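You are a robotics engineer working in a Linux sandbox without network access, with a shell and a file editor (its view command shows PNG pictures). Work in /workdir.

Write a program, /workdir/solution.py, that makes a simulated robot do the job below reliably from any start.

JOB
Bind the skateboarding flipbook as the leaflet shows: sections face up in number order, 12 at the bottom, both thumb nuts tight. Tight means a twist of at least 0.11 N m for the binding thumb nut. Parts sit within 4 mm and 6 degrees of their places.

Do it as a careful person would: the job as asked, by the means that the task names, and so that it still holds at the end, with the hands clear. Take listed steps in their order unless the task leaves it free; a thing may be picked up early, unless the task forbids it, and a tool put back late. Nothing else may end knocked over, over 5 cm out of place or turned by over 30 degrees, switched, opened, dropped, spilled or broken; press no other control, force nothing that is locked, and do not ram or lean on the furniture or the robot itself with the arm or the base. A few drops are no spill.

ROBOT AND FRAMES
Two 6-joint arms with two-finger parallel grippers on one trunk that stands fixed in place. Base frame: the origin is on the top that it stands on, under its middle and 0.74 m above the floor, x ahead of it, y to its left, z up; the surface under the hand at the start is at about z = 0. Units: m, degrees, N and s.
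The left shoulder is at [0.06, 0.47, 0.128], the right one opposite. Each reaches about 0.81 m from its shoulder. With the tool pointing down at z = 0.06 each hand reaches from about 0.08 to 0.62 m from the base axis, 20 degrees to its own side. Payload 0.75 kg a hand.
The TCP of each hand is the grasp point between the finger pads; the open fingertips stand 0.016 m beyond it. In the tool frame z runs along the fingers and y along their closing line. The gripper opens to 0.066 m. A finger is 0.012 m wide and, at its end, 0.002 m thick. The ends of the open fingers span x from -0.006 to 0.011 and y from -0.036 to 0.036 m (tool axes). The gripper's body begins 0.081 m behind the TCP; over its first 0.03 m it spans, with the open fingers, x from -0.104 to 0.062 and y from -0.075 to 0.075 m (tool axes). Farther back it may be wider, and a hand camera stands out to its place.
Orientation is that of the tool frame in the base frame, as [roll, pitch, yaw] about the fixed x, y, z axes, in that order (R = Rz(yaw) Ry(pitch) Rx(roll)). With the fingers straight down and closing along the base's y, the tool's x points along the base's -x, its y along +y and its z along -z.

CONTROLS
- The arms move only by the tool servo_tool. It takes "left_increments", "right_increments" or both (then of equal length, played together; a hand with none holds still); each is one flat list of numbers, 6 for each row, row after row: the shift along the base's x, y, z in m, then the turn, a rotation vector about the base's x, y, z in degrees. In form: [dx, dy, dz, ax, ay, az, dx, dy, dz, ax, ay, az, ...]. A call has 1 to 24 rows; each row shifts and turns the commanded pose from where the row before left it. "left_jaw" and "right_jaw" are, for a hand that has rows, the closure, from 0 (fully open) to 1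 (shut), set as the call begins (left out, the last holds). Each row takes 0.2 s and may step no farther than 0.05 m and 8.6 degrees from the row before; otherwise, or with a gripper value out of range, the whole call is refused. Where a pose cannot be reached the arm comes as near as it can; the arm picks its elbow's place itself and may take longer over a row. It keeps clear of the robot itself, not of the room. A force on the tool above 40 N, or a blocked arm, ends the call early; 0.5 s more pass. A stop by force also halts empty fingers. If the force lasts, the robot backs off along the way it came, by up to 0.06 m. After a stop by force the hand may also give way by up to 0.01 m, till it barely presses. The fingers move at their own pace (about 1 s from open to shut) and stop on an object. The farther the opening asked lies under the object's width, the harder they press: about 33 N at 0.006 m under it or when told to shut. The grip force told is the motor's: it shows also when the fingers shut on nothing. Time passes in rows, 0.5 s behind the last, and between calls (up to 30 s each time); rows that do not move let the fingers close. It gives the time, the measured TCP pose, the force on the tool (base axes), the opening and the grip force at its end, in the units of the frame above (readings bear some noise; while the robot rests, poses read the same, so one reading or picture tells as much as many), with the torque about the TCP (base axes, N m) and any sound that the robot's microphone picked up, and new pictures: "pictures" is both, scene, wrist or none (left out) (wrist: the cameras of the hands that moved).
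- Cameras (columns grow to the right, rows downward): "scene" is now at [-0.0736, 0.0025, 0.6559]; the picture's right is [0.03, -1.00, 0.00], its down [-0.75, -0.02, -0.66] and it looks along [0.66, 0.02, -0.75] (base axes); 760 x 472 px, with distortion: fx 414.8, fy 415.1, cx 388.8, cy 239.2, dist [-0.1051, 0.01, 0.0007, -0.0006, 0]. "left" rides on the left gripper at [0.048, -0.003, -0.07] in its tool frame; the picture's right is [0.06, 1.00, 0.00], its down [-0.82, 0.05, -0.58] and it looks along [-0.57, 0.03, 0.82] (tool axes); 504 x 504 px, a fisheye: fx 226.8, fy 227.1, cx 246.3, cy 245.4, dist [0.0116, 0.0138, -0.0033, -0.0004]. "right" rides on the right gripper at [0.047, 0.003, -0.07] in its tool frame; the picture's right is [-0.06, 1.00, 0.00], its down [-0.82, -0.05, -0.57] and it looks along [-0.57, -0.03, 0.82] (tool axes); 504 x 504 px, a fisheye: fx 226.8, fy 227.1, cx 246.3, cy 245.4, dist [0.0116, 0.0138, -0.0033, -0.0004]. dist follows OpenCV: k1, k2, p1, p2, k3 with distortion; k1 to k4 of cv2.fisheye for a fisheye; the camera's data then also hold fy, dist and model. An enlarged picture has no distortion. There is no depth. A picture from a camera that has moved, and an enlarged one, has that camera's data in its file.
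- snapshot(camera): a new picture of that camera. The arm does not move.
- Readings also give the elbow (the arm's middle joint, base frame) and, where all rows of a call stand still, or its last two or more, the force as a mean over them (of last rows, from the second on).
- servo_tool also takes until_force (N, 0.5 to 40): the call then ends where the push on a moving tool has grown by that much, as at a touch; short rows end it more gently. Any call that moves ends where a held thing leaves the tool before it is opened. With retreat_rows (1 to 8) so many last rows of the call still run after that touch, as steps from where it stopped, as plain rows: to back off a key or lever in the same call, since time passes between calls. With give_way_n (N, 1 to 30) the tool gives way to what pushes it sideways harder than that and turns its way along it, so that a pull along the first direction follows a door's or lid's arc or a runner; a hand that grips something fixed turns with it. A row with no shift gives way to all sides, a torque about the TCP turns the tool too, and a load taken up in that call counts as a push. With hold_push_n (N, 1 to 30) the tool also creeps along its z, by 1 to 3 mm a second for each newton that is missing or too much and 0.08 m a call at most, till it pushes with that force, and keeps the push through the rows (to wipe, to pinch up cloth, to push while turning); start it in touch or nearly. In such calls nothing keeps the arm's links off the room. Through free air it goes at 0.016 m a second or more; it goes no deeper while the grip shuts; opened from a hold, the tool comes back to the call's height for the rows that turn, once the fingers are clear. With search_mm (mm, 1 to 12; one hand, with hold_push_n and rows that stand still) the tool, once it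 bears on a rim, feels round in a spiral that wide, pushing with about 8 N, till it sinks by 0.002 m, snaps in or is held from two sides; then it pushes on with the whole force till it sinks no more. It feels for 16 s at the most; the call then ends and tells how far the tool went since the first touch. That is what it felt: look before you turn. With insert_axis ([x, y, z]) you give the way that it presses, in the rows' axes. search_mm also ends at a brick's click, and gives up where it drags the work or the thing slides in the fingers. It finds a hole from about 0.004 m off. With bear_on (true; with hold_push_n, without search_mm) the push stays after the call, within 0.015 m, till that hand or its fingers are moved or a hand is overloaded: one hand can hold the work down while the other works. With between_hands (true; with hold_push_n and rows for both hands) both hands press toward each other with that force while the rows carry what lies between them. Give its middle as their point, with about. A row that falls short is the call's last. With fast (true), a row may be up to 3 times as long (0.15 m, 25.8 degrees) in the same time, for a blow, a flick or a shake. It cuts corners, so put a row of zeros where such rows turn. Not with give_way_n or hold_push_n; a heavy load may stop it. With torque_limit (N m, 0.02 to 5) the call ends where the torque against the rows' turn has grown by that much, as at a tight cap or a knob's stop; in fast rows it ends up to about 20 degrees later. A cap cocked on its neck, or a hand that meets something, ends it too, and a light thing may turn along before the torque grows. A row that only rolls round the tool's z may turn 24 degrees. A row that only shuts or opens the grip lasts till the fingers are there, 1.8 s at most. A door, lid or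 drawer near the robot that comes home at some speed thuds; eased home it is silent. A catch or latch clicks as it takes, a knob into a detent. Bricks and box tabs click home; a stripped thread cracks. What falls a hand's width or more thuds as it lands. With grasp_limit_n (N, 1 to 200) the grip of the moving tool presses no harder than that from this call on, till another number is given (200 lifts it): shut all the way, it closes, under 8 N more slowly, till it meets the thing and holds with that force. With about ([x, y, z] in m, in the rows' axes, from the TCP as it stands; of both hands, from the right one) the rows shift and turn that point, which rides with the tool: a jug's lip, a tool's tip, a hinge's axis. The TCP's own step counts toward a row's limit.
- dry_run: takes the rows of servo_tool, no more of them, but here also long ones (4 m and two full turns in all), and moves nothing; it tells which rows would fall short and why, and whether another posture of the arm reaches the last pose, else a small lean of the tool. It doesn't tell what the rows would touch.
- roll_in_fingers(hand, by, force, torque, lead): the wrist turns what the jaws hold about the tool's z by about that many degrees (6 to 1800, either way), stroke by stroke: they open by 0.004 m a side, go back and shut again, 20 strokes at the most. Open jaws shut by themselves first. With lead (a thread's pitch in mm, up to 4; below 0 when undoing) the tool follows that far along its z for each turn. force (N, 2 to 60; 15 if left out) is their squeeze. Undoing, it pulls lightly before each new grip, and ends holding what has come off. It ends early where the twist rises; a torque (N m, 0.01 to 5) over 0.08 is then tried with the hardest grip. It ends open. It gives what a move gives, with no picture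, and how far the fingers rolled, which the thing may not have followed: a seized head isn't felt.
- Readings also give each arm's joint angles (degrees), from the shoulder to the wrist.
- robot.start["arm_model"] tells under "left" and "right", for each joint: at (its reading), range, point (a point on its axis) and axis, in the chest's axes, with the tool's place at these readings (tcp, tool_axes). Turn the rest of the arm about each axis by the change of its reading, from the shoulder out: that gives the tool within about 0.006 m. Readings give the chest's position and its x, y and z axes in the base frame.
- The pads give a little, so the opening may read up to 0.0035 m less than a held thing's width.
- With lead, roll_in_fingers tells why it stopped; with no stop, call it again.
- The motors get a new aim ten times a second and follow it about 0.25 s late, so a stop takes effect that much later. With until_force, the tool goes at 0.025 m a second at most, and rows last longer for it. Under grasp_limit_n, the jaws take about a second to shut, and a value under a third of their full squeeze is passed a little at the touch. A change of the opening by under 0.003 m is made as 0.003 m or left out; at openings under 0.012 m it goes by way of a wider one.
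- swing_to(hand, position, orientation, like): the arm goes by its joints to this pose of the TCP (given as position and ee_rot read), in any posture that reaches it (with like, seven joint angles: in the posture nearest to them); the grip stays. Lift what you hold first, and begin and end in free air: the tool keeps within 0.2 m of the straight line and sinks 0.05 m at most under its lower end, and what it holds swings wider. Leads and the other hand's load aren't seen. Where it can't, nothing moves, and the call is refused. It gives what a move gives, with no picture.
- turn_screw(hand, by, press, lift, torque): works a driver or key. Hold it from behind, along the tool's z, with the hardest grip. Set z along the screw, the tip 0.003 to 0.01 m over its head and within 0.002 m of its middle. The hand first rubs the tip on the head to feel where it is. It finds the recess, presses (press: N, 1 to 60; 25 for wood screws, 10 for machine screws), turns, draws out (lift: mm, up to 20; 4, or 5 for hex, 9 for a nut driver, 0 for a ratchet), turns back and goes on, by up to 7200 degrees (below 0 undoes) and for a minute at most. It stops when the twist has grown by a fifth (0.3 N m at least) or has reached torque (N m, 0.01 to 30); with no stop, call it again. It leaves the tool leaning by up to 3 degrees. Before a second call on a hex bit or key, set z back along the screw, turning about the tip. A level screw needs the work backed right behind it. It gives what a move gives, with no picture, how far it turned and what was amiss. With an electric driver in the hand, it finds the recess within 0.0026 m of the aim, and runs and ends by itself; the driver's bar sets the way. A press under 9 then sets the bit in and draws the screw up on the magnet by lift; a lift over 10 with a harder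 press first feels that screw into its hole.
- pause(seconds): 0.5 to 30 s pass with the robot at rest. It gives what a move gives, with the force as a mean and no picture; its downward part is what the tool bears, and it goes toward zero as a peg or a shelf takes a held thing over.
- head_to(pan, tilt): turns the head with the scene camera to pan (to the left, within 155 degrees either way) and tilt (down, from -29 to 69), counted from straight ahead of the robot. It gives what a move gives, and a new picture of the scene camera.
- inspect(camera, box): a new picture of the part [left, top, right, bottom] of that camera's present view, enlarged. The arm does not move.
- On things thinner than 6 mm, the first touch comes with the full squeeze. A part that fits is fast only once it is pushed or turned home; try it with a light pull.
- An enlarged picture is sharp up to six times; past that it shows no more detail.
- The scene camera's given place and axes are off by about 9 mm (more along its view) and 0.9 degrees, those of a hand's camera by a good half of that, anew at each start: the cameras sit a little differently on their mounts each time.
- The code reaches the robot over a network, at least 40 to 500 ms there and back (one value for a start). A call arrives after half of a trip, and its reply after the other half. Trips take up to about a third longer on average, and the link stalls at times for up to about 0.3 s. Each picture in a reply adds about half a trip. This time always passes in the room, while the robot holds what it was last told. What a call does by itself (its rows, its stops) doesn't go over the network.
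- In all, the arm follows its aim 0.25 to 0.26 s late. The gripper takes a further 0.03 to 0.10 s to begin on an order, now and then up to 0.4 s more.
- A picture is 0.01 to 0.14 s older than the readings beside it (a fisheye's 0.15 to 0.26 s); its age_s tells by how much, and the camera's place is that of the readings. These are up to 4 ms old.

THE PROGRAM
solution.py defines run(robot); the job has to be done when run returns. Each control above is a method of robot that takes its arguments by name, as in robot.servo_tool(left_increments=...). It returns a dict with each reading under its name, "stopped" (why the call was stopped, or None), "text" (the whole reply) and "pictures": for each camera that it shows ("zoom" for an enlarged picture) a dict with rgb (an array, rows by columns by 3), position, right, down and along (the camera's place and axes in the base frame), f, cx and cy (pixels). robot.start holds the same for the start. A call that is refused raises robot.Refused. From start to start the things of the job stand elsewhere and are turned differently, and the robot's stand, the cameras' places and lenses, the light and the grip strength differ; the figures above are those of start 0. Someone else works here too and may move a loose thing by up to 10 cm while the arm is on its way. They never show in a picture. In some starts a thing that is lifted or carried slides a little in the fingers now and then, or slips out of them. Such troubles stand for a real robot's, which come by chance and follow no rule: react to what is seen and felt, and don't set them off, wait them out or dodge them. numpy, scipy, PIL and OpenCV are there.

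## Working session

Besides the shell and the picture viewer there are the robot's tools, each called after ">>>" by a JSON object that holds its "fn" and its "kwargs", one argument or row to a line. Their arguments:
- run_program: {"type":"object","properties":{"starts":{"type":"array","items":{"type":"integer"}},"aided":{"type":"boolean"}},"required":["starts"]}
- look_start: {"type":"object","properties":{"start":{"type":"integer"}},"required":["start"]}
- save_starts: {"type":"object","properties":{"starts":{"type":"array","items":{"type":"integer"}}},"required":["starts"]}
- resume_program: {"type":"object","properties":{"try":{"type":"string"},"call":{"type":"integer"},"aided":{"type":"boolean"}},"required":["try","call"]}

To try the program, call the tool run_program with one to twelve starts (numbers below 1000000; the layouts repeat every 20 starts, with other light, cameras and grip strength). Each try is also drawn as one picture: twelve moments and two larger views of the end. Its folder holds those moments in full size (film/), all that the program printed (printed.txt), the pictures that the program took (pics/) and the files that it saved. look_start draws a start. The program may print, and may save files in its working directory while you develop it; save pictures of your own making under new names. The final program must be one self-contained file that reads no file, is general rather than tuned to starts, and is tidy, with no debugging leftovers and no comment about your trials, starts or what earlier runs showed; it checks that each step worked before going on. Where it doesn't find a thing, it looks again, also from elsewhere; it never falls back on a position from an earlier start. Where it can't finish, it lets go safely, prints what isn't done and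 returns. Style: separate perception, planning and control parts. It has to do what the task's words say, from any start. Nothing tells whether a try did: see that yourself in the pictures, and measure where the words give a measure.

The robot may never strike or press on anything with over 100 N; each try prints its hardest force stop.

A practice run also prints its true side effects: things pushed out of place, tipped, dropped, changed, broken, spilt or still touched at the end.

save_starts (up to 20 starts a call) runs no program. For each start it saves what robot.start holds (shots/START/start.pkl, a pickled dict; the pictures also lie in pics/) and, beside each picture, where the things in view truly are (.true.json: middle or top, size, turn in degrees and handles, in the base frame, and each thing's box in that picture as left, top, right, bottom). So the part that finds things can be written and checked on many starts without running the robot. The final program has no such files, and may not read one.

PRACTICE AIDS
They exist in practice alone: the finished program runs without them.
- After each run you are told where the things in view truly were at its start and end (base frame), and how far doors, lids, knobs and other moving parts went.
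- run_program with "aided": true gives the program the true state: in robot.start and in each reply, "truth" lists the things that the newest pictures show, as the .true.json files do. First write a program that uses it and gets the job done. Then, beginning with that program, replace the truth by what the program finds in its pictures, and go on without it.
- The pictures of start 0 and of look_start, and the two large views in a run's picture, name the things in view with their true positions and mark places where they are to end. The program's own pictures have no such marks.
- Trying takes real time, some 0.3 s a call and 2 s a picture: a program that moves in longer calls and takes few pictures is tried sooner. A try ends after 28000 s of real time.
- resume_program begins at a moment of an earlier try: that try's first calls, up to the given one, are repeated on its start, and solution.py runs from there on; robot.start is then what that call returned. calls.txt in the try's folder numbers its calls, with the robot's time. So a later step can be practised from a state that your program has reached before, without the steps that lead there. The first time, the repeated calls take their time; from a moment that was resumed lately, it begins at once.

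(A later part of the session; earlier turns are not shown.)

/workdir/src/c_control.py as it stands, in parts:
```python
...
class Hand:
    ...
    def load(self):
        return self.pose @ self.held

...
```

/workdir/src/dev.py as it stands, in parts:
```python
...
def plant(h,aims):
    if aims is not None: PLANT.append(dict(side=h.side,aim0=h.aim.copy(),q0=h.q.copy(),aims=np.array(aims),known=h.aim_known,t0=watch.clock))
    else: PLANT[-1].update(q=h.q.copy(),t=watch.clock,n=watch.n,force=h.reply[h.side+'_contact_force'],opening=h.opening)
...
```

```bash
cd /workdir && python -c "
from PIL import Image, ImageDraw
import json, glob
d='runs/045_start40500/pics/'
names=['1112_zoom','1115_zoom','1116_zoom','1151_zoom','1152_zoom','1154_zoom','1157_zoom','1169_right']
W=440
im=Image.new('RGB',(W*4,W*2))
for i,n in enumerate(names):
    try:
        p=Image.open(d+n+'.png').convert('RGB').resize((W,W))
    except Exception as e:
        print(n,e); continue
    ImageDraw.Draw(p).text((5,5),n,fill=(255,255,0))
    im.paste(p,((i%4)*W,(i//4)*W))
    j=json.load(open(d+n+'.json')); print(n,{k:j[k] for k in ('position',)})
im.save('/tmp/m.png')
"; sed -n '1112,1170p' runs/045_start40500/calls.txt | tr '\n' ';'
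```

```text
1112_zoom [Errno 2] No such file or directory: 'runs/045_start40500/pics/1112_zoom.png'
1115_zoom [Errno 2] No such file or directory: 'runs/045_start40500/pics/1115_zoom.png'
1116_zoom [Errno 2] No such file or directory: 'runs/045_start40500/pics/1116_zoom.png'
1151_zoom [Errno 2] No such file or directory: 'runs/045_start40500/pics/1151_zoom.png'
1152_zoom [Errno 2] No such file or directory: 'runs/045_start40500/pics/1152_zoom.png'
1154_zoom [Errno 2] No such file or directory: 'runs/045_start40500/pics/1154_zoom.png'
1157_zoom [Errno 2] No such file or directory: 'runs/045_start40500/pics/1157_zoom.png'
1169_right [Errno 2] No such file or directory: 'runs/045_start40500/pics/1169_right.png'
1112 1507.9 s inspect;1113 1510.2 s servo_tool;1114 1512.0 s servo_tool;1115 1512.1 s inspect;1116 1512.3 s inspect;1117 1513.6 s servo_tool;1118 1515.5 s servo_tool;1119 1517.3 s servo_tool;1120 1518.3 s servo_tool;1121 1520.2 s servo_tool;1122 1521.8 s servo_tool;1123 1522.8 s servo_tool;1124 1524.0 s servo_tool;1125 1525.9 s servo_tool;1126 1527.9 s servo_tool;1127 1529.7 s servo_tool;1128 1531.5 s servo_tool;1129 1532.6 s servo_tool;1130 1534.4 s servo_tool;1131 1536.2 s servo_tool;1132 1538.0 s servo_tool;1133 1539.9 s servo_tool;1134 1540.9 s servo_tool;1135 1542.1 s servo_tool;1136 1544.0 s servo_tool;1137 1545.8 s servo_tool;1138 1546.8 s servo_tool;1139 1548.7 s servo_tool;1140 1550.7 s servo_tool;1141 1552.5 s servo_tool;1142 1554.4 s servo_tool;1143 1555.4 s servo_tool;1144 1557.2 s servo_tool;1145 1559.1 s servo_tool;1146 1560.1 s servo_tool;1147 1561.1 s servo_tool;1148 1562.2 s servo_tool;1149 1563.4 s servo_tool;1150 1565.4 s servo_tool;1151 1565.5 s inspect;1152 1565.7 s inspect;1153 1568.2 s servo_tool;1154 1568.3 s inspect;1155 1568.5 s inspect;1156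 1570.6 s servo_tool;1157 1570.7 s inspect;1158 1570.9 s inspect;1159 1572.2 s servo_tool;1160 1573.1 s swing_to;1161 1575.5 s servo_tool;1162 1577.4 s servo_tool;1163 1579.1 s servo_tool;1164 1582.1 s servo_tool;1165 1583.8 s servo_tool;1166 1585.2 s servo_tool;1167 1586.5 s servo_tool;1168 1587.3 s swing_to;1169 1587.5 s snapshot;1170 1587.7 s dry_run;
```

View /tmp/m.png

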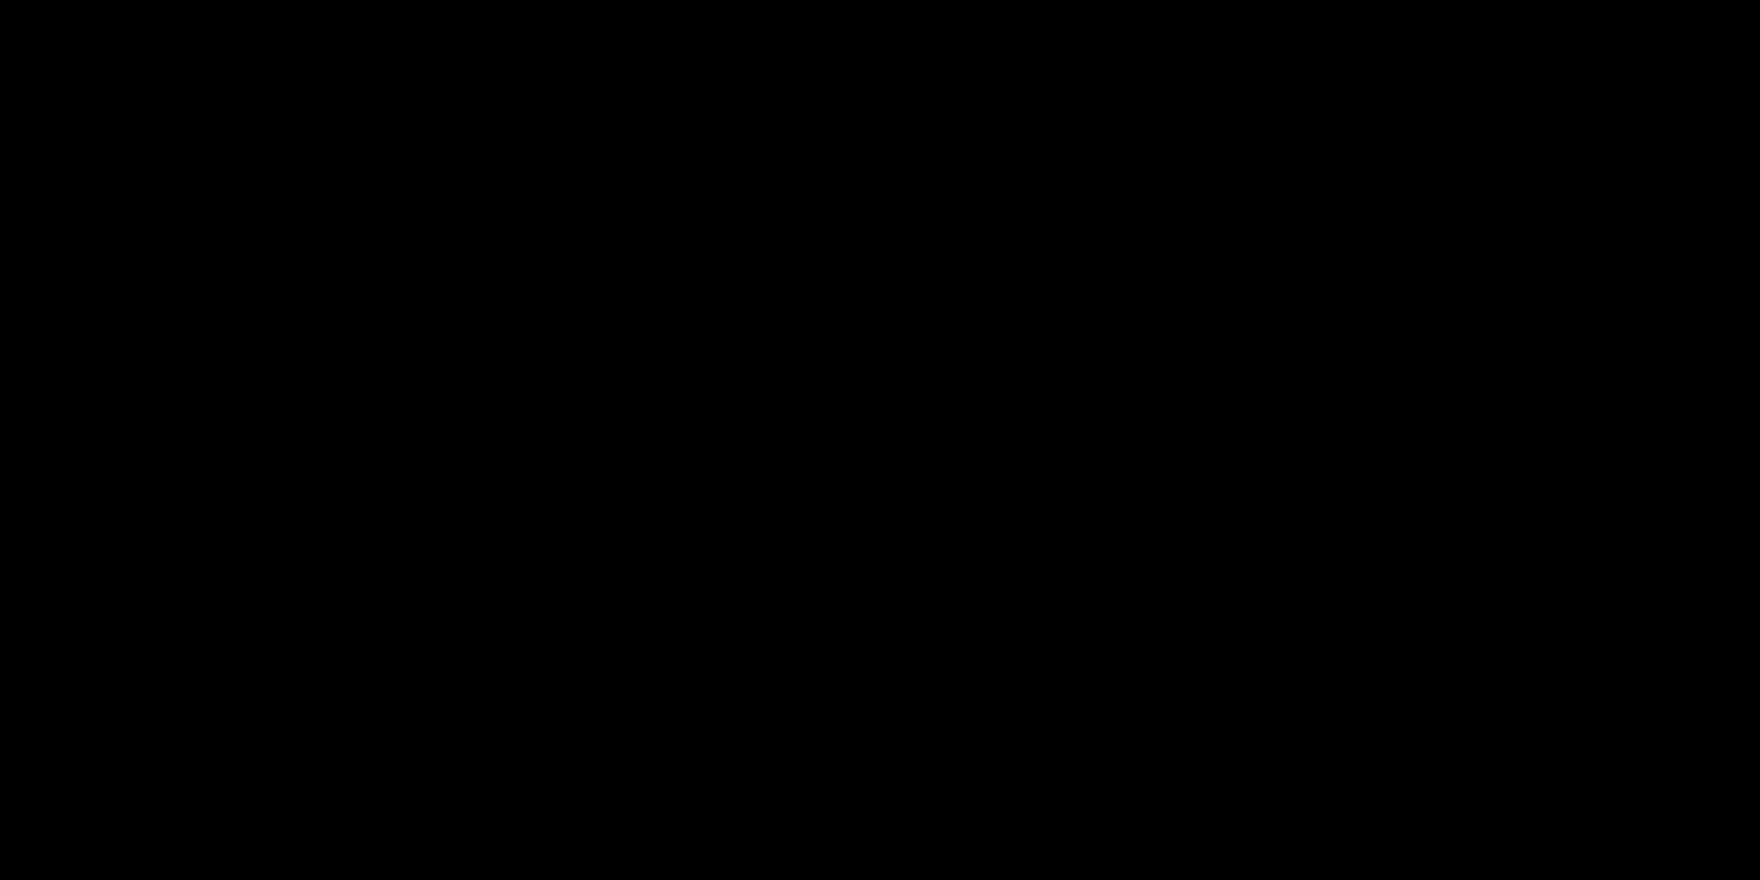

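```bash
cd /workdir && python -c "
import glob,json,os
d='runs/045_start40500/'
calls=[l.split() for l in open(d+'calls.txt')]
k=0; m={}
for c in calls:
    if c[3]!='dry_run': k+=1
    m[int(c[0])]=k
for c in (1104,1108,1112,1115,1116,1151,1152,1154,1155,1157,1158,1169): print(c,m[c])
fs=sorted(glob.glob(d+'pics/*.png'),key=lambda f:int(os.path.basename(f).split('_')[0]))
print([os.path.basename(f)[:-4] for f in fs if 1000<int(os.path.basename(f).split('_')[0])<1180])
"
```

```text
1104 1077
1108 1081
1112 1085
1115 1088
1116 1089
1151 1124
1152 1125
1154 1127
1155 1128
1157 1130
1158 1131
1169 1142
['1015_zoom', '1026_zoom', '1039_zoom', '1048_zoom', '1086_zoom', '1135_zoom', '1161_zoom', '1166_zoom', '1169_zoom', '1173_zoom', '1177_zoom']
```

```bash
cd /workdir && python -c "
import glob,json,os
d='runs/045_start40500/'
calls=[l.split() for l in open(d+'calls.txt')]
fs=sorted(glob.glob(d+'pics/*.png'),key=lambda f:int(os.path.basename(f).split('_')[0]))
print([os.path.basename(f)[:-4] for f in fs][-100:])
print([(c[0],c[3][:4]) for c in calls if c[3] in ('inspect','snapshot','head_to')][-100:])
print(json.load(open(fs[-1][:-3]+'json')))
"
```

```text
['621_left', '625_left', '630_left', '634_zoom', '649_zoom', '655_left', '659_zoom', '662_zoom', '669_zoom', '674_zoom', '677_zoom', '678_zoom', '710_zoom', '756_zoom', '793_zoom', '826_zoom', '872_zoom', '890_zoom', '924_zoom', '935_zoom', '973_zoom', '981_zoom', '1015_zoom', '1026_zoom', '1039_zoom', '1048_zoom', '1086_zoom', '1135_zoom', '1161_zoom', '1166_zoom', '1169_zoom', '1173_zoom', '1177_zoom', '1180_zoom', '1181_zoom', '1217_zoom', '1218_zoom', '1220_zoom', '1221_zoom', '1223_zoom', '1224_zoom', '1235_right', '1239_zoom', '1247_zoom', '1261_zoom', '1266_zoom', '1274_zoom', '1289_zoom', '1290_right', '1294_scene',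 '1297_zoom', '1305_zoom', '1319_zoom', '1324_zoom', '1332_zoom', '1346_zoom', '1347_right', '1351_zoom', '1359_zoom', '1373_zoom', '1374_right', '1380_zoom', '1388_zoom', '1402_zoom', '1406_zoom', '1414_zoom', '1427_zoom', '1431_zoom', '1439_zoom', '1453_zoom', '1454_right', '1459_zoom', '1467_zoom', '1481_zoom', '1486_zoom', '1494_zoom', '1508_zoom', '1509_right', '1513_scene', '1514_scene', '1515_scene', '1516_scene', '1520_left', '1525_right', '1529_right', '1533_zoom', '1541_zoom', '1555_zoom', '1559_zoom', '1567_zoom', '1581_zoom', '1582_right', '1587_scene', '1588_scene', '1589_scene', '1590_scene', '1594_left', '1599_right', '1603_right', '1610_left']
[('569', 'snap'), ('573', 'snap'), ('578', 'snap'), ('582', 'insp'), ('596', 'insp'), ('602', 'snap'), ('606', 'insp'), ('609', 'insp'), ('615', 'insp'), ('620', 'insp'), ('623', 'insp'), ('624', 'insp'), ('655', 'insp'), ('700', 'insp'), ('736', 'insp'), ('768', 'insp'), ('813', 'insp'), ('831', 'insp'), ('864', 'insp'), ('875', 'insp'), ('912', 'insp'), ('920', 'insp'), ('953', 'insp'), ('964', 'insp'), ('977', 'insp'), ('985', 'insp'), ('1023', 'insp'), ('1071', 'insp'), ('1096', 'insp'), ('1101', 'insp'), ('1104', 'insp'), ('1108', 'insp'), ('1112', 'insp'), ('1115', 'insp'), ('1116', 'insp'), ('1151', 'insp'), ('1152', 'insp'), ('1154', 'insp'), ('1155', 'insp'), ('1157', 'insp'), ('1158', 'insp'), ('1169', 'snap'), ('1173', 'insp'), ('1181', 'insp'), ('1195', 'insp'), ('1200', 'insp'), ('1208', 'insp'), ('1222', 'insp'), ('1223', 'snap'), ('1227', 'head'), ('1230', 'insp'), ('1238', 'insp'), ('1252', 'insp'), ('1257', 'insp'), ('1265', 'insp'), ('1279', 'insp'), ('1280', 'snap'), ('1284', 'insp'), ('1292', 'insp'), ('1306', 'insp'), ('1307', 'snap'), ('1312', 'insp'), ('1320', 'insp'), ('1334', 'insp'), ('1338',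 'insp'), ('1346', 'insp'), ('1359', 'insp'), ('1363', 'insp'), ('1371', 'insp'), ('1385', 'insp'), ('1386', 'snap'), ('1390', 'insp'), ('1398', 'insp'), ('1412', 'insp'), ('1417', 'insp'), ('1425', 'insp'), ('1439', 'insp'), ('1440', 'snap'), ('1444', 'head'), ('1445', 'head'), ('1446', 'head'), ('1447', 'head'), ('1451', 'snap'), ('1456', 'snap'), ('1460', 'snap'), ('1464', 'insp'), ('1472', 'insp'), ('1486', 'insp'), ('1490', 'insp'), ('1498', 'insp'), ('1512', 'insp'), ('1513', 'snap'), ('1517', 'head'), ('1518', 'head'), ('1519', 'head'), ('1520', 'head'), ('1524', 'snap'), ('1529', 'snap'), ('1533', 'snap'), ('1540', 'snap')]
{'position': [0.3507, 0.0425, 0.1919], 'right': [0.0756, -0.9963, -0.0414], 'down': [-0.8678, -0.0862, 0.4894], 'along': [-0.4912, -0.0011, -0.8711], 'f': 226.8, 'cx': 246.3, 'cy': 245.4, 'fy': 227.1, 'dist': [0.0116, 0.0138, -0.0033, -0.0004], 'model': 'fisheye', 'age_s': 0.205}
```

```bash
cd /workdir && python -c "
from PIL import Image, ImageDraw
import json, glob
d='runs/045_start40500/pics/'
names=['1177_zoom','1180_zoom','1181_zoom','1217_zoom','1218_zoom','1220_zoom','1223_zoom','1235_right']
W=440
im=Image.new('RGB',(W*4,W*2))
for i,n in enumerate(names):
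    p=Image.open(d+n+'.png').convert('RGB').resize((W,W))
    ImageDraw.Draw(p).text((5,5),n,fill=(255,255,0))
    im.paste(p,((i%4)*W,(i//4)*W))
    j=json.load(open(d+n+'.json')); print(n,{k:j[k] for k in ('position',)})
im.save('/tmp/m.png')
"
```

```text
1177_zoom {'position': [0.3434, -0.0894, 0.1833]}
1180_zoom {'position': [0.3303, 0.0205, 0.1719]}
1181_zoom {'position': [0.3303, 0.0205, 0.1718]}
1217_zoom {'position': [0.3285, 0.0183, 0.1831]}
1218_zoom {'position': [0.3284, 0.0184, 0.1831]}
1220_zoom {'position': [0.3307, 0.0384, 0.1508]}
1223_zoom {'position': [0.3229, 0.0356, 0.1488]}
1235_right {'position': [0.3476, -0.093, 0.1755]}
```

View /tmp/m.png

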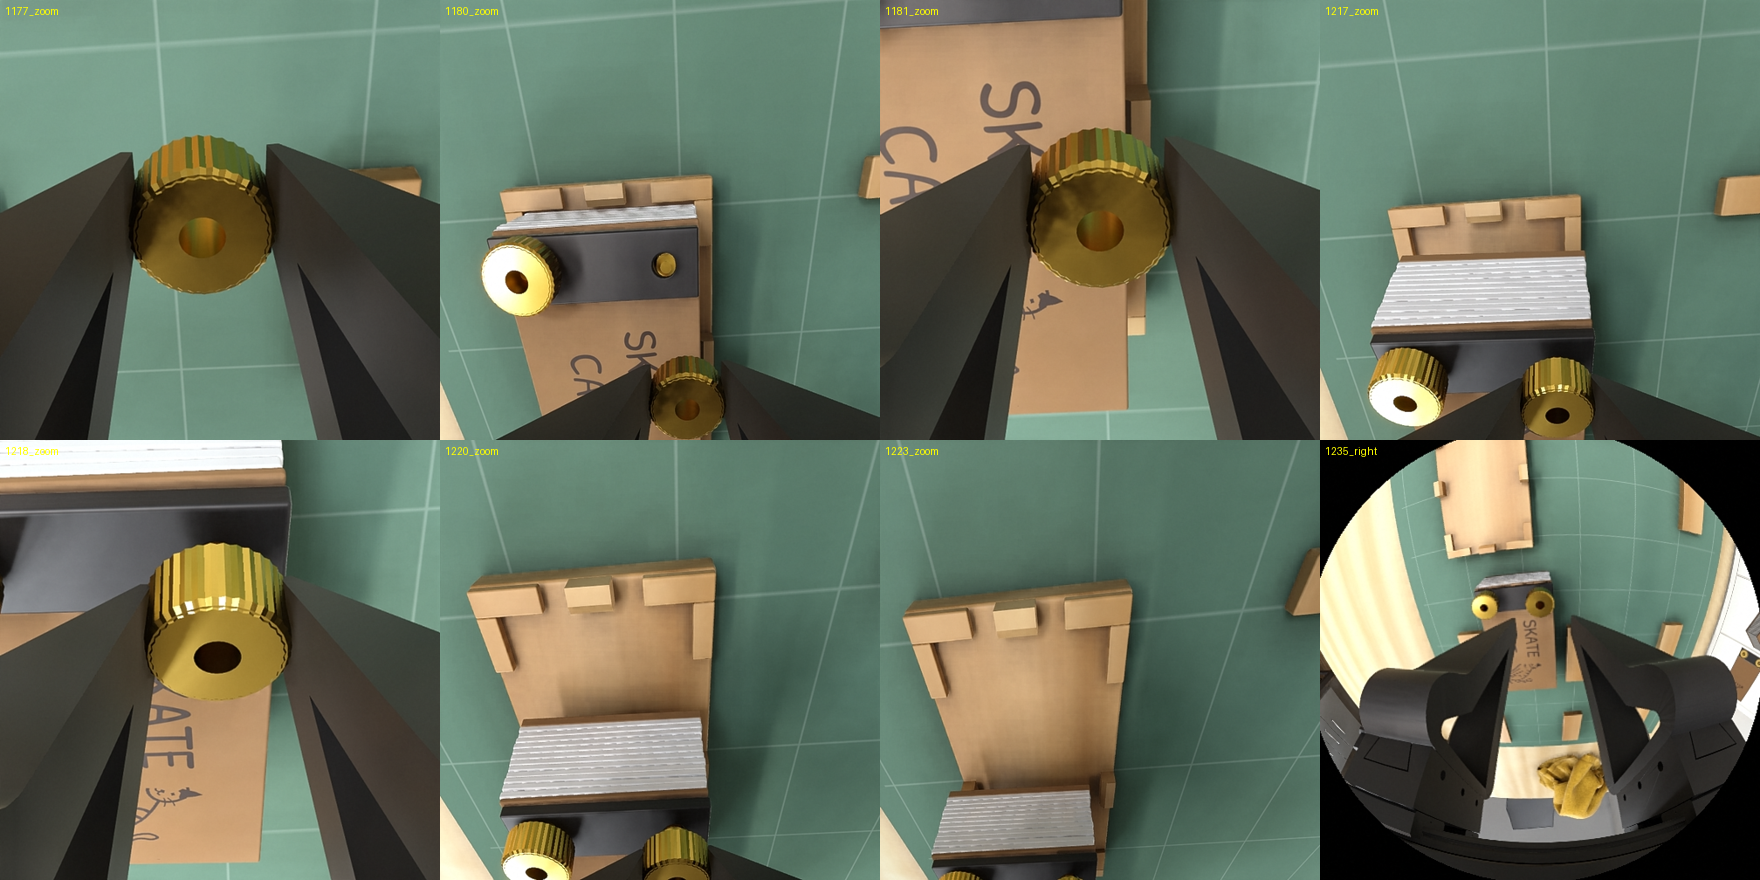

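```bash
cd /workdir && cat mk.sh; cat src/dev.py | cut -c1-170; ls runs | tail -40 | tr '\n' ' '; grep -h -A0 -E "^(on|pressed|post) " runs/044_start212/log.txt | tail -8 | cut -c1-260
```

```text
#!/bin/bash
cd /workdir/src && cat a_geometry.py b_kinematics.py c_control.py d_edges.py e_survey.py f_close.py g_plan.py g2_arms.py h_job.py dev.py "$@" > ../solution.py
import pickle
np.set_printoptions(precision=2,suppress=True,linewidth=170)
KEEP=[]
LOG=[]
def log(*a): LOG.append(' '.join(str(x) for x in a))
def keep(name,cam,/,**k):
    import copy
    c=copy.copy(cam); c.rgb=c.rgb.astype(np.uint8)
    d={a:((b.p,b.R) if isinstance(b,Pose) else b) for a,b in c.__dict__.items()}
    KEEP.append((name,d,{a:((b.p,b.R) if isinstance(b,Pose) else b) for a,b in k.items()}))
def dump():
    print({k:n for k in ('SLIPPED','RETRY','FAILED','SEEK','MISGRIP','HALT','MOVED','STOPPED','SOUND','REFUSED','TWIST','REGAIN','LOOSE','TURNOVER','Traceback') for n in 
    pickle.dump(KEEP,open('keep.pkl','wb')); pickle.dump(PLANT,open('plant.pkl','wb')); open('states.txt','w').write(repr(STATES)); open('log.txt','w').write('\n'.join(LO
def undump(f):
    out=[]
    for name,d,k in pickle.load(open(f,'rb')):
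        fix=lambda d:{a:(Pose(*b) if isinstance(b,tuple) and len(b)==2 and np.shape(b[1])==(3,3) else b) for a,b in d.items()}
        c=Camera.__new__(Camera); c.__dict__=fix(d); c.rgb=c.rgb.astype(np.float32); out.append((name,c,fix(k)))
    return out
UNITS=np.array([MM,MM,MM,1,1,1])
WORDS='one two three four five six seven eight nine ten eleven twelve'.split()
SEEN={}; KEYS=set()
def short(n):
    return 'section %d'%(WORDS.index(n.split()[-1])+1) if n.startswith('card section') else n
def watch(robot):
    for name in ('servo_tool','snapshot','inspect','head_to','pause','swing_to','dry_run'):
        def wrap(f,name=name):
            def g(**k):
                r=f(**k); watch.n+=1; watch.clock=r.get('clock',watch.clock)
                for l in r.get('text','').split('\n'):
                    if any(w in l.lower() for w in ('sound','heard','thud','crack','click','microph')) or ('short' in l and name!='dry_run'): log('SOUND',watch.n,l[:200])
                if r.get('stopped'): log('STOPPED',watch.n,r['stopped'])
                nuts=[]; moved=[]
                for t in r.get('truth') or []:
                    n=short(t['name'])
                    if 'nut' in n: nuts.append(t); continue
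                    o=SEEN.get(n)
                    if o is not None and n!=watch.held and np.linalg.norm(np.array(o['centre'])-t['centre'])>.0035: moved.append((n,o['centre'],t['centre'],t['yaw'],t['ti
                    SEEN[n]=t
                if moved: log('MOVED',watch.n,len(moved),*moved[0])
                for t in nuts:
                    c=np.array(t['centre'])
                    if c[2]<.03 and all(np.linalg.norm(c-k)>.004 for k in watch.spots): watch.spots.append(c); log('NUTAT',watch.n,t['centre'],t['tilt'])
                if nuts: watch.nuts=[(t['centre'],t['yaw'],t['tilt']) for t in nuts]
                return r
            return g
        setattr(robot,name,wrap(getattr(robot,name)))
    watch.n=0; watch.spots=[]; watch.held=None; watch.clock=0; watch.nuts=[]
def tr(name):
    t=SEEN.get(name); return t and (t['centre'],t['yaw'],t['tilt'])
PLANT=[]; STATES={}; FAULTS=[]
def plant(h,aims):
    if aims is not None: PLANT.append(dict(side=h.side,aim0=h.aim.copy(),q0=h.q.copy(),aims=np.array(aims),known=h.aim_known,t0=watch.clock))
    else: PLANT[-1].update(q=h.q.copy(),t=watch.clock,n=watch.n,force=h.reply[h.side+'_contact_force'],opening=h.opening)
def fault(where,hand):
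    if FAULTS and FAULTS[0][0]==where:
        f=FAULTS.pop(0); log('FAULT',f)
        if len(f)>1: hand.travel(aloft(hand.pose).moved(np.array(f[1])*MM,f[2]),rest=2)
        w=hand.held_width; hand.hold(2,opening=min(w+.011,.066)); hand.hold(3,opening=.01); hand.held_width=w; hand.hold()
def save_state(arms,s,f):
    P=lambda p:(p.p.tolist(),p.R.tolist())
    STATES[watch.n]=dict(jig=P(s.jig),nuts=[list(map(float,n)) for n in s.nuts],corr=P(s.head.correction),top=s.stack_top,pads=s.pads[::37].round(4).tolist(),bare=len(f.b
      bound=[P(p.home) for p in s.bound],loose=[(p.name,P(p.home),P(p.pose)) for p in s.loose],
      hands=[dict(errors=h.chain.errors.tolist(),aim=h.aim.tolist(),told=P(h.told_mount),mount=P(h.mount),posts=P(s.posts[h])) for h in arms.hands])
    log('STATE',watch.n)
def resume(robot):
    d=STATE[min(STATE,key=lambda t:abs(t-robot.start['clock']))]; watch(robot); arms=Arms(robot); s=Scene(robot,arms); f=Fastener(arms,s); f.bare=f.bare[2-d['bare']:]
    s.jig=Pose(*d['jig']); s.tight_nuts=[s.jig.outer(h)+Z*NUT_HEIGHT for h in HOLES[:2-d['bare']]]; s.nuts=[np.array(n) for n in d['nuts']]; s.head.correction=Pose(*d['co
    if len(d.get('bound',[]))==14: s.pads=np.vstack([footprint(Pose(*a).moved(-Z*p.shape.thickness),p.shape,1.5*MM,PAD_SHARE) for p,a in zip(s.loose,d['bound'])])
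    s.bound=s.loose[:len(s.loose)-len(d['loose'])]
    for p,a in zip(s.bound,d.get('bound',[])): p.home=Pose(*a)
    s.bound=[p for p in s.bound if p.home]
    s.loose=s.loose[len(s.loose)-len(d['loose']):]
    for p,(n,a,b) in zip(s.loose,d['loose']): p.home,p.pose=Pose(*a),Pose(*b)
    for h,e in zip(arms.hands,d['hands']):
        h.chain=Chain(h.side,e['errors'])
        s.balances[h]=mat_balance(h.look().rgb+4); h.told_mount=Pose(*e['told']); h.mount=Pose(*e['mount']); s.posts[h]=Pose(*e['posts'])
    return arms,s,Stacker(arms,s),f
039_start82 040_start82 041_start88 042_start84 043_start200 043_start201 043_start202 043_start203 043_start204 043_start205 043_start206 043_start207 043_start208 043_start209 043_start210 043_start211 044_start212 044_start213 044_start214 044_start215 044_start216 044_start217 044_start218 044_start219 044_start332 044_start335 044_start337 044_start339 045_start107241 045_start218564 045_start329987 045_start40500 045_start41723 045_start440310 045_start52306 045_start551633 045_start63849 045_start74112 045_start85555 045_start96018 --
on [ 1.29  0.59  0.11  0.62 -0.27 -0.  ] [ 0.9  -0.37  0.12  0.37 -0.16  0.09] []
pressed [ 0.97  0.39  0.3   0.62 -0.17 -0.  ] []
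--
post [ 0.11  0.31 -0.  ]
--
on [ 0.26 -0.15 -4.35  0.12  0.11 -0.  ] [ 0.27 -0.13 -0.01  0.16  0.09  0.07] []
pressed [ 0.06 -0.36  0.82  0.03  0.11 -0.  ] []
```

```bash
cd /workdir && cat > /tmp/an.py <<'E'
import glob,re,numpy as np
rows=[]
for f in sorted(glob.glob('runs/0[34][0-9]_start*/log.txt')):
    L=open(f).read().split('\n'); innut=False; seq=[]
    for l in L:
        if l.startswith('== '):
            innut=l.startswith('== nut')
            if seq: rows.append((f,seq)); seq=[]
        if innut and (l.startswith('on ') or l.startswith('pressed') or l.startswith('post ')):
            v=[float(x) for x in re.findall(r'-?\d+\.?\d*',l.split('[(')[0])]
            seq.append((l.split()[0],v))
    if seq: rows.append((f,seq))
print(len(rows))
import collections
c=collections.Counter()
Z=[];P=[]
for f,seq in rows:
    n=sum(k=='on' for k,v in seq); c[n]+=1
    for i,(k,v) in enumerate(seq):
        if k=='on': Z.append(v[2])
        if k=='pressed': P.append(v[:3])
    if n>1: print(f[5:-8],' | '.join(k+' '+' '.join('%.1f'%x for x in (v[:3]+v[6:8] if k=='on' else v[:3])) for k,v in seq))
print(c); print(np.percentile(Z,[0,10,25,50,75,90,100])); P=np.array(P); print(np.percentile(P,[0,10,25,50,75,90,100],axis=0).round(1)); print(np.percentile(np.hypot(P[:,0],P[:,1]),[50,75,90,95,99,100]))
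E
python /tmp/an.py
```

```text
83
042_start84 post 2.3 1.7 0.0 | on 0.4 -1.3 -4.1 0.8 -0.4 | on 0.8 -0.8 -3.7 0.9 -0.4 | on -0.3 -0.5 -5.1 0.0 -0.0 | pressed 1.2 0.6 1.5
043_start204 post 0.7 0.8 0.0 | on 0.9 0.1 -4.0 0.6 -0.4 | on 2.0 -0.1 -2.3 1.5 -0.9 | on 0.0 -0.1 -4.6 0.0 -0.0 | pressed -0.0 -0.1 0.5
043_start205 post 0.1 0.9 0.0 | on 0.4 -0.9 -4.3 0.7 -0.3 | on 2.2 -1.1 -2.8 2.2 -1.0 | on -0.0 -1.1 -3.6 0.4 -0.2 | pressed 0.4 0.0 1.3
043_start206 post 0.7 2.1 0.0 | on 1.2 0.2 -2.2 0.9 -0.4 | on 0.7 -0.6 -6.0 0.8 -0.4 | on 0.4 -0.1 -4.4 0.3 -0.2 | pressed 0.6 0.3 1.2
043_start208 post -0.3 0.8 0.0 | on 0.8 -0.3 -2.6 0.8 -0.3 | on 0.7 0.5 -4.5 0.4 -0.2 | pressed 0.1 -0.2 1.3
043_start210 post 0.6 1.8 0.0 | on 0.8 -0.6 -4.2 0.9 -0.5 | on 0.8 -0.4 -5.2 0.8 -0.4 | on 0.1 0.0 -4.9 0.1 -0.1 | pressed 0.8 -0.0 -0.3
044_start213 post 1.2 3.8 0.0 | on 0.8 -0.2 -4.5 0.7 -0.4 | post 0.0 0.2 0.0 | on -0.2 -0.2 -5.5 0.0 -0.0 | pressed 0.6 0.7 0.9
044_start332 post 1.2 1.7 0.0 | on 0.7 -0.4 -6.0 0.7 -0.3 | on 0.9 -0.1 -4.8 0.8 -0.4 | on 0.3 0.1 -3.2 0.2 -0.1 | pressed 0.1 -0.1 0.7
Counter({1: 75, 3: 6, 2: 2})
[-6.080000e+00 -5.440000e+00 -4.610000e+00 -3.400000e+00 -1.600000e+00
  5.689893e-16  2.250000e+00]
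[[-0.6 -1.6 -5. ]
 [-0.  -0.6  0. ]
 [ 0.1 -0.3  0.3]
 [ 0.4  0.   0.9]
 [ 0.7  0.4  1.5]
 [ 1.   0.7  2. ]
 [ 2.9  2.7  4.7]]
[0.64706775 0.93103134 1.34238542 1.57172833 2.8158207  3.07358097]
```

```bash
cd /workdir && cat > /tmp/an2.py <<'E'
import glob,re,numpy as np
for f in sorted(glob.glob('runs/*/log.txt')):
    L=open(f).read().split('\n')
    for i,l in enumerate(L):
        if l.startswith('pressed'):
            v=[float(x) for x in re.findall(r'-?\d+\.?\d*',l.split('[(')[0])]
            nxt=[m.split()[0] for m in L[i+1:i+14] if m.strip() and m.split()[0] in('around','LOOSE','nuts','SOUND','SLIPPED','==')][:2]
            on=[m for m in L[max(0,i-4):i] if m.startswith('on ')]
            o=[float(x) for x in re.findall(r'-?\d+\.?\d*',on[-1].split('[(')[0])][:3] if on else None
            if np.hypot(*v[:2])>1.1 or 'around' not in nxt[:1] or v[2]<-0.4 or v[2]>2.2: print(f[5:-8],o,v[:3],nxt,l[l.find('[('):][:140] if '[(' in l else '')
E
python /tmp/an2.py; grep -l "^pressed.*\[(" runs/*/log.txt | tr '\n' ' '; cat mkres.py; cat src/x2.py
```

```text
025_start0 [0.03, -0.67, -0.95] [0.18, 0.26, 0.96] [] [([0.292, -0.006, 0.073], -51.0, 1)]
025_start0 [0.86, 0.12, -2.83] [0.27, 0.49, 0.37] [] [([0.328, -0.008, 0.073], -158.0, 0), ([0.291, -0.008, 0.068], -16.0, 0)]
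026_start42 [1.09, 1.17, -1.55] [1.43, -0.19, 0.07] [] [([0.378, 0.017, 0.016], 121.0, 0), ([0.289, 0.042, 0.074], 55.0, 1)]
026_start42 [-0.11, 0.79, -1.59] [-0.1, 0.47, 0.21] [] [([0.328, 0.043, 0.073], 128.0, 0), ([0.291, 0.042, 0.068], 78.0, 0)]
026_start43 [-0.3, -0.6, -0.32] [-0.29, 0.24, 1.85] [] [([0.41, -0.055, 0.016], -90.0, 0), ([0.291, -0.008, 0.073], -20.0, 0)]
026_start43 [0.45, 0.51, -0.67] [0.24, 0.76, 2.12] [] [([0.328, -0.009, 0.073], -91.0, 0), ([0.291, -0.009, 0.068], 10.0, 0)]
026_start46 [-0.06, -0.37, 0.06] [-0.16, -0.37, 0.66] [] [([0.375, -0.028, 0.016], 16.0, 0), ([0.291, -0.008, 0.073], -174.0, 0)]
026_start46 [0.37, -0.05, 0.41] [0.4, -0.03, 0.82] [] [([0.328, -0.009, 0.073], 17.0, 0), ([0.291, -0.009, 0.068], -141.0, 0)]
026_start47 [2.31, 1.97, -1.06] [3.89, 3.2, 0.43] [] [([0.192, 0.045, 0.073], 103.0, 3), ([0.332, -0.047, 0.016], 137.0, 0)]
026_start47 [0.26, 0.14, -1.24] [0.49, 0.83, 1.47] [] [([0.191, 0.042, 0.068], 154.0, 0), ([0.228, 0.042, 0.073], 143.0, 0)]
026_start49 [0.78, 0.05, -0.43] [1.01, 0.36, 0.77] [] [([0.291, -0.008, 0.073], -81.0, 0), ([0.439, -0.156, 0.016], -127.0, 0)]
026_start49 [0.52, 0.11, -2.19] [0.75, -0.52, -0.2] [] [([0.291, -0.008, 0.068], -50.0, 0), ([0.328, -0.008, 0.073], -128.0, 0)]
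026_start51 [0.39, -0.83, -2.8] [-0.25, 0.42, 1.27] [] [([0.441, -0.068, 0.016], 37.0, 0), ([0.29, -0.008, 0.073], -157.0, 1)]
026_start51 [0.97, -0.04, 0.91] [1.06, -0.23, 1.79] [] [([0.329, -0.007, 0.073], 36.0, 0), ([0.292, -0.007, 0.068], -32.0, 0)]
026_start57 [-0.94, 0.74, -2.52] [-0.98, -0.17, 0.65] [] [([0.431, 0.064, 0.016], 132.0, 0), ([0.291, 0.092, 0.073], 6.0, 1)]
026_start57 [-0.63, 0.92, 0.11] [-1.28, 1.05, 0.9] [] [([0.328, 0.093, 0.073], 131.0, 0), ([0.291, 0.093, 0.068], 48.0, 0)]
026_start59 [-0.42, 0.77, -1.37] [-0.93, 0.61, 0.83] [] [([0.384, -0.01, 0.016], 104.0, 0), ([0.241, 0.042, 0.073], -105.0, 0)]
026_start59 [0.08, -0.7, -3.75] [5.65, -3.1, 0.65] [] [([0.279, 0.042, 0.073], 63.0, 0), ([0.242, 0.042, 0.068], -107.0, 0)]
032_start74 [-0.19, 0.15, -2.3] [0.73, -0.97, 2.68] ['around', 'around'] [([0.227, 0.043, 0.072], -23.0, 175), ([0.192, 0.043, 0.068], 84.0, 0)]
035_start80 [-0.52, -0.25, -2.55] [0.02, 0.76, 2.26] ['around', 'around'] [([0.291, -0.008, 0.073], -158.0, 1), ([0.344, -0.142, 0.016], -50.0, 0)]
035_start82 [-0.04, 1.41, -2.67] [1.24, 0.65, 2.44] ['around', 'around'] [([0.291, 0.042, 0.073], 138.0, 0), ([0.372, -0.022, 0.016], 47.0, 0)]
035_start85 [-0.92, -2.7, -3.87] [0.22, -1.6, 1.44] ['around', 'around'] [([0.291, -0.004, 0.073], -65.0, 0), ([0.387, -0.109, 0.016], -49.0, 0)]
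035_start87 [1.55, -0.08, 1.04] [1.65, -0.28, 1.34] ['around', 'around'] [([0.294, 0.019, 0.016], 139.0, 0), ([0.191, 0.041, 0.073], 114.0, 0)]
035_start88 [0.05, 0.83, 2.25] [-0.04, 0.71, 2.36] ['around', 'around'] [([0.241, 0.042, 0.073], -143.0, 0), ([0.277, -0.087, 0.016], -57.0, 0)]
035_start90 [1.37, -0.9, -1.6] [0.97, -0.71, 1.45] ['around', 'around'] [([0.328, -0.007, 0.073], 142.0, 0), ([0.291, -0.007, 0.068], -139.0, 0)]
035_start91 [1.0, -0.5, -1.66] [2.87, -1.1, 1.38] ['around', 'around'] [([0.292, -0.008, 0.073], 72.0, 0), ([0.368, -0.09, 0.016], -162.0, 0)]
041_start88 [0.52, 0.43, -3.05] [0.12, 0.39, 1.24] [] [([0.241, 0.042, 0.073], 112.0, 0), ([0.358, 0.037, 0.017], 89.0, 90)]
042_start84 [-0.28, -0.48, -5.07] [1.25, 0.64, 1.46] [] [([0.101, -0.194, 0.008], 50.0, 90), ([0.292, -0.008, 0.073], 114.0, 0)]
043_start200 [-0.04, -0.43, -5.29] [1.05, 0.47, 1.46] ['around', 'around'] 
043_start202 [-0.48, 1.06, -5.76] [0.2, -0.63, 4.68] ['nuts'] 
043_start203 [0.89, 0.37, -4.58] [0.78, -1.11, 0.88] ['around', 'around'] 
043_start209 [0.06, -0.85, -4.22] [1.41, 0.27, 2.14] ['around', 'around'] 
044_start213 [0.06, 0.35, -3.82] [0.73, -1.4, 0.95] ['around', 'around'] 
044_start218 [0.97, 0.36, -2.47] [0.16, -0.57, 2.43] ['around', 'around'] 
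044_start219 [0.51, -0.63, -4.32] [0.1, -0.4, 2.75] ['around', 'around'] 
044_start219 [0.77, 0.67, -1.69] [0.67, 0.06, -0.59] ['around', 'around'] 
044_start332 [0.21, 0.25, -2.72] [0.68, 1.0, 0.58] ['around', 'around'] 
044_start337 [0.29, 0.1, -5.33] [-0.64, 2.68, -5.03] ['around', 'around'] 
runs/025_start0/log.txt runs/026_start42/log.txt runs/026_start43/log.txt runs/026_start46/log.txt runs/026_start47/log.txt runs/026_start49/log.txt runs/026_start51/log.txt runs/026_start57/log.txt runs/026_start59/log.txt runs/032_start107/log.txt runs/032_start74/log.txt runs/032_start75/log.txt runs/032_start76/log.txt runs/032_start79/log.txt runs/035_start80/log.txt runs/035_start81/log.txt runs/035_start82/log.txt runs/035_start83/log.txt runs/035_start84/log.txt runs/035_start85/log.txt runs/035_start86/log.txt runs/035_start87/log.txt runs/035_start88/log.txt runs/035_start89/log.txt runs/035_start90/log.txt runs/035_start91/log.txt runs/041_start88/log.txt runs/042_start84/log.txt # mkres.py index experiment run... : embeds the index-th state of each run
import sys,subprocess,numpy as np,re
idx=int(sys.argv[1]); out={}
for r in sys.argv[3:]:
    d=eval(open(f'runs/{r}/states.txt').read()); n=sorted(d)[idx]
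    line=[l for l in open(f'runs/{r}/calls.txt') if re.match(rf'\s*{n}\b',l)][0]
    clock=float(re.findall(r'[\d.]+',line)[1]); e=d[n]
    for h in e['hands']: h.pop('sags',None)
    if len(e['bound'])==14: e['pads']=[]
    out[clock]=e; print(r,n,clock,len(e['bound']),np.round(e['jig'][0][:2],3),np.round(e['nuts'],3)[:,:2].tolist())
open('src/state.py','w').write('STATE='+repr(out)+'\n')
subprocess.run(['./mk.sh','state.py',sys.argv[2]])
def run(robot):
    import traceback
    watch(robot)
    arms = Arms(robot); scene = Scene(robot, arms); stacker = Stacker(arms, scene); fastener = Fastener(arms, scene)
    rng=np.random.default_rng(int(robot.start['left_position'][0]*1e4)+int(robot.start['right_position'][2]*1e4))
    f=None
    try:
        scene.survey()
        for hand in arms.hands: scene.calibrate(hand)
        hit={int(rng.integers(1,11)):int(rng.choice([3,4,4,5,5])),int(rng.integers(12,14)):int(rng.integers(1,6))}
        for i in range(14):
            part=scene.loose[0]; way=(scene.jig.p-part.pose.p)*[1,1,0]/MM; f=None
            if i in hit: f=[("lift",),("carry",),("carry",way*.3,[0,0,0]),("carry",way*rng.uniform(.5,.9),[0,0,0]),("beside",),("over",)][hit[i]]
            FAULTS[:]=[f] if f else []
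            save_state(arms, scene, fastener)
            t=watch.n
            stacker.stack(part)
            if f or watch.n-t>55: print(part.name,f and f[0],hit.get(i),'ok',watch.n-t)
        for i in range(2):
            way=(scene.jig.p-scene.nuts[0])*[1,1,0]/MM
            k=int(rng.integers(0,3)); f=[("nut carry",),("nut carry",way*rng.uniform(.2,.8),[0,0,0]),("nut beside",)][k] if i==1 else None
            FAULTS[:]=[f] if f else []
            save_state(arms, scene, fastener); t=watch.n
            fastener.fasten(); print('nut',f and k,'ok',watch.n-t)
    except Exception as e:
        print('FAIL',f,repr(e)); log(traceback.format_exc())
    dump()
    arms.park()
```

```bash
cd /workdir && cat > solution.py <<'E'
def show(tag, r, reading):
    print(tag, reading, [(t['name'][-12:], t['centre'], t['tilt']) for t in r.get('truth') or [] if 'nut' in t['name'] or 'bar' in t['name'] or 'post' in t['name']])


def run(robot):
    show('now', robot.snapshot(camera='right'), robot.start['right_position'])
    for k in range(3):
        r = robot.servo_tool(right_increments=[0, 0, 0.004, 0, 0, 0] * 2 + [0] * 12, pictures='wrist')
        show('up', r, (r['right_position'], r['right_grip_width']))
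E
```

```text
(no output)
```

>>> {"fn": "resume_program", "kwargs": {
  "try": "045_start40500",
  "call": 1124,
  "aided": true
}}

```text
start 40500: the program ran to its end; ended at 1529 s after 4 calls; force stops 0; side effects: flip nut is still touched; picture: runs/046_start40500/film.png
truly, at the start (base frame, m): card section one middle [0.385, -0.22, 0.018], turned -90.0 degrees; card section two middle [0.275, 0.12, 0.018], turned -90.0 degrees; card section three middle [0.495, -0.355, 0.018], turned -90.0 degrees; card section four middle [0.385, 0.255, 0.018], turned -90.0 degrees; card section five middle [0.495, 0.255, 0.018], turned -90.0 degrees; card section six middle [0.275, -0.355, 0.018], turned -90.0 degrees; card section seven middle [0.275, 0.255, 0.018], turned -90.0 degrees; card section eight middle [0.495, -0.22, 0.018], turned -90.0 degrees; card section nine middle [0.385, 0.12, 0.018], turned -90.0 degrees; card section ten middle [0.495, 0.12, 0.018], turned -90.0 degrees; card section eleven middle [0.275, -0.22, 0.018], turned -90.0 degrees; card section twelve middle [0.385, -0.355, 0.018], turned -90.0 degrees; front cover middle [0.495, -0.05, 0.018], turned -90.0 degrees; spine bar middle [0.41, 0.005, 0.019], turned -90.0 degrees; binding thumb nut middle [0.419, -0.07, 0.016], turned -164.0 degrees; binding thumb nut middle [0.344, -0.142, 0.016], turned -50.0 degrees
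truly, at the end (base frame, m): card section one middle [0.31, -0.051, 0.054], turned -90.0 degrees; card section two middle [0.309, -0.051, 0.052], turned -91.0 degrees; card section three middle [0.309, -0.05, 0.049], turned -91.0 degrees; card section four middle [0.309, -0.051, 0.047], turned -91.0 degrees; card section five middle [0.309, -0.051, 0.044], turned -91.0 degrees; card section six middle [0.309, -0.051, 0.042], turned -91.0 degrees; card section seven middle [0.309, -0.05, 0.039], turned -91.0 degrees; card section eight middle [0.309, -0.05, 0.037], turned -91.0 degrees; card section nine middle [0.309, -0.05, 0.034], turned -91.0 degrees; card section ten middle [0.31, -0.05, 0.031], turned -90.0 degrees; card section eleven middle [0.31, -0.05, 0.029], turned -90.0 degrees; card section twelve middle [0.31, -0.05, 0.026], turned -91.0 degrees; front cover middle [0.31, -0.051, 0.057], turned -90.0 degrees; spine bar middle [0.31, -0.009, 0.06], turned -90.0 degrees; binding thumb nut middle [0.292, -0.008, 0.068], turned -109.0 degrees; binding thumb nut middle [0.33, -0.006, 0.099], turned -50.0 degrees
now [0.3301, -0.0028, 0.0896] [('spine bar', [0.31, -0.009, 0.06], 0), ('ng thumb nut', [0.292, -0.008, 0.068], 0), ('ng thumb nut', [0.329, -0.007, 0.079], 0)]
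up ([0.3299, -0.0025, 0.0944], 0.017) [('spine bar', [0.31, -0.009, 0.06], 0), ('ng thumb nut', [0.292, -0.008, 0.068], 0), ('ng thumb nut', [0.329, -0.007, 0.084], 0)]
up ([0.3302, -0.0025, 0.101], 0.017) [('spine bar', [0.31, -0.009, 0.06], 0), ('ng thumb nut', [0.292, -0.008, 0.068], 0), ('ng thumb nut', [0.329, -0.007, 0.091], 1)]
up ([0.3304, -0.0015, 0.1095], 0.017) [('spine bar', [0.31, -0.009, 0.06], 0), ('ng thumb nut', [0.292, -0.008, 0.068], 0), ('ng thumb nut', [0.33, -0.006, 0.099], 0)]
```

```bash
cd /workdir && cp old/final_045.py solution.py
```

```text
(no output)
```

```bash
cd /workdir && cmp solution.py old/final_045.py && echo "solution.py is the 045 final" ; diff -rq src old/src_045; grep -n "opening=" src/*.py | grep -v "^src/x\|^src/state\|^src/dev" | cut -c1-170; grep -n "NUT_OPENING *=\|NUT_WIDTH *=\|NUT_PLAY *=\|NUT_OPENING,.*=\|def opening_for" -A2 src/[a-h]*.py | cut -c1-170 | head -20
```

```text
solution.py is the 045 final
src/c_control.py:47:    def play(self, aims, opening=None, **options):
src/c_control.py:91:    def hold(self, rows=1, opening=None, **options):
src/g2_arms.py:57:        hand.hold(6, opening=0, grasp_limit_n=force)
src/g2_arms.py:73:        hand.hold(4, opening=opening)
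src/g2_arms.py:126:            hand.hold(2, opening=0, grasp_limit_n=200)
src/g2_arms.py:131:            hand.hold(2, opening=NUT_OPENING)
src/h_job.py:139:            self.arms.hover(hand, viewing_pose(hand, lean, above), opening=FULL_OPENING)
src/h_job.py:174:        self.arms.hover(hand, tool, opening=FULL_OPENING)
src/h_job.py:277:        self.arms.hover(hand, clear.moved(Z * 20 * MM), opening=opening_for(width))
src/h_job.py:288:        self.arms.hover(hand, grip_pose(hand, part.pose, lean).moved(Z * 35 * MM), opening=FULL_OPENING)
src/h_job.py:350:                    hand.hold(4, opening=FULL_OPENING)
src/h_job.py:407:        arms.hover(hand, grip.moved(Z * 35 * MM), opening=width + NUT_PLAY)
src/h_job.py:454:        self.arms.hover(hand, nut_grip_pose(top, axes).moved(Z * 30 * MM), opening=NUT_OPENING + 4 * MM)
src/h_job.py:507:                    hand.hold(2, opening=NUT_OPENING)
src/h_job.py:525:        self.arms.hover(hand, driving_pose(hand, driver.top).moved(Z * 22 * MM), opening=NUT_OPENING)
src/g_plan.py:7:NUT_WIDTH, NUT_PLAY = 2 * NUT_RADIUS - 1.5 * MM, 11.5 * MM  # as the opening reads, and how much wider it opens
src/g_plan.py:8:NUT_OPENING = NUT_WIDTH + NUT_PLAY
src/g_plan.py-9-NUT_HOLD = np.array([3, 0, 9]) * MM  # where in the tool frame a nut is held to be turned over
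src/g_plan.py-10-TAKING_LEAN, LAYING_LEAN = 30, -45  # between these it is turned over
--
src/g_plan.py:46:def opening_for(width):
src/g_plan.py-47-    return min(width + 16 * MM, FULL_OPENING)
src/g_plan.py-48-
```

```bash
cd /workdir && cat > /tmp/an3.py <<'E'
import glob,re,pickle,numpy as np
A=[]
for f in sorted(glob.glob('runs/04[34]_start*/log.txt')):
    for l in open(f):
        if l.startswith('around'):
            A.append([float(x) for x in re.findall(r'-?\d+\.?\d*(?:e-?\d+)?',l.split('[')[1].split(']')[0])][:3])
A=np.array(A); print(len(A),'11 mm sinks: aside',np.percentile(np.hypot(A[:,0],A[:,1]),[50,75,90,95,99,100]).round(2),'z',np.percentile(A[:,2],[0,1,50,99,100]).round(2))
# openings right after the strokes' release
O=[]
for f in sorted(glob.glob('runs/044_start21[2-5]/plant.pkl')):
    P=pickle.load(open(f,'rb'))
    for a,b in zip(P,P[1:]):
        if 'opening' in a and 'opening' in b and a['side']==b['side'] and 0.014<a['opening']<0.0195 and b['opening']>a['opening']+0.001: O.append((a['opening'],b['opening']))
O=np.array(O); print(len(O), np.percentile(O*1000,[0,1,50,99,100],axis=0).round(1))
E
python /tmp/an3.py
```

```text
677 11 mm sinks: aside [0.88 1.27 1.68 1.95 2.65 3.83] z [-6.45 -3.21  0.05  3.75  6.02]
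96 [[15.5 27.4]
 [15.5 27.5]
 [15.7 27.7]
 [16.9 28.2]
 [16.9 28.2]]
```

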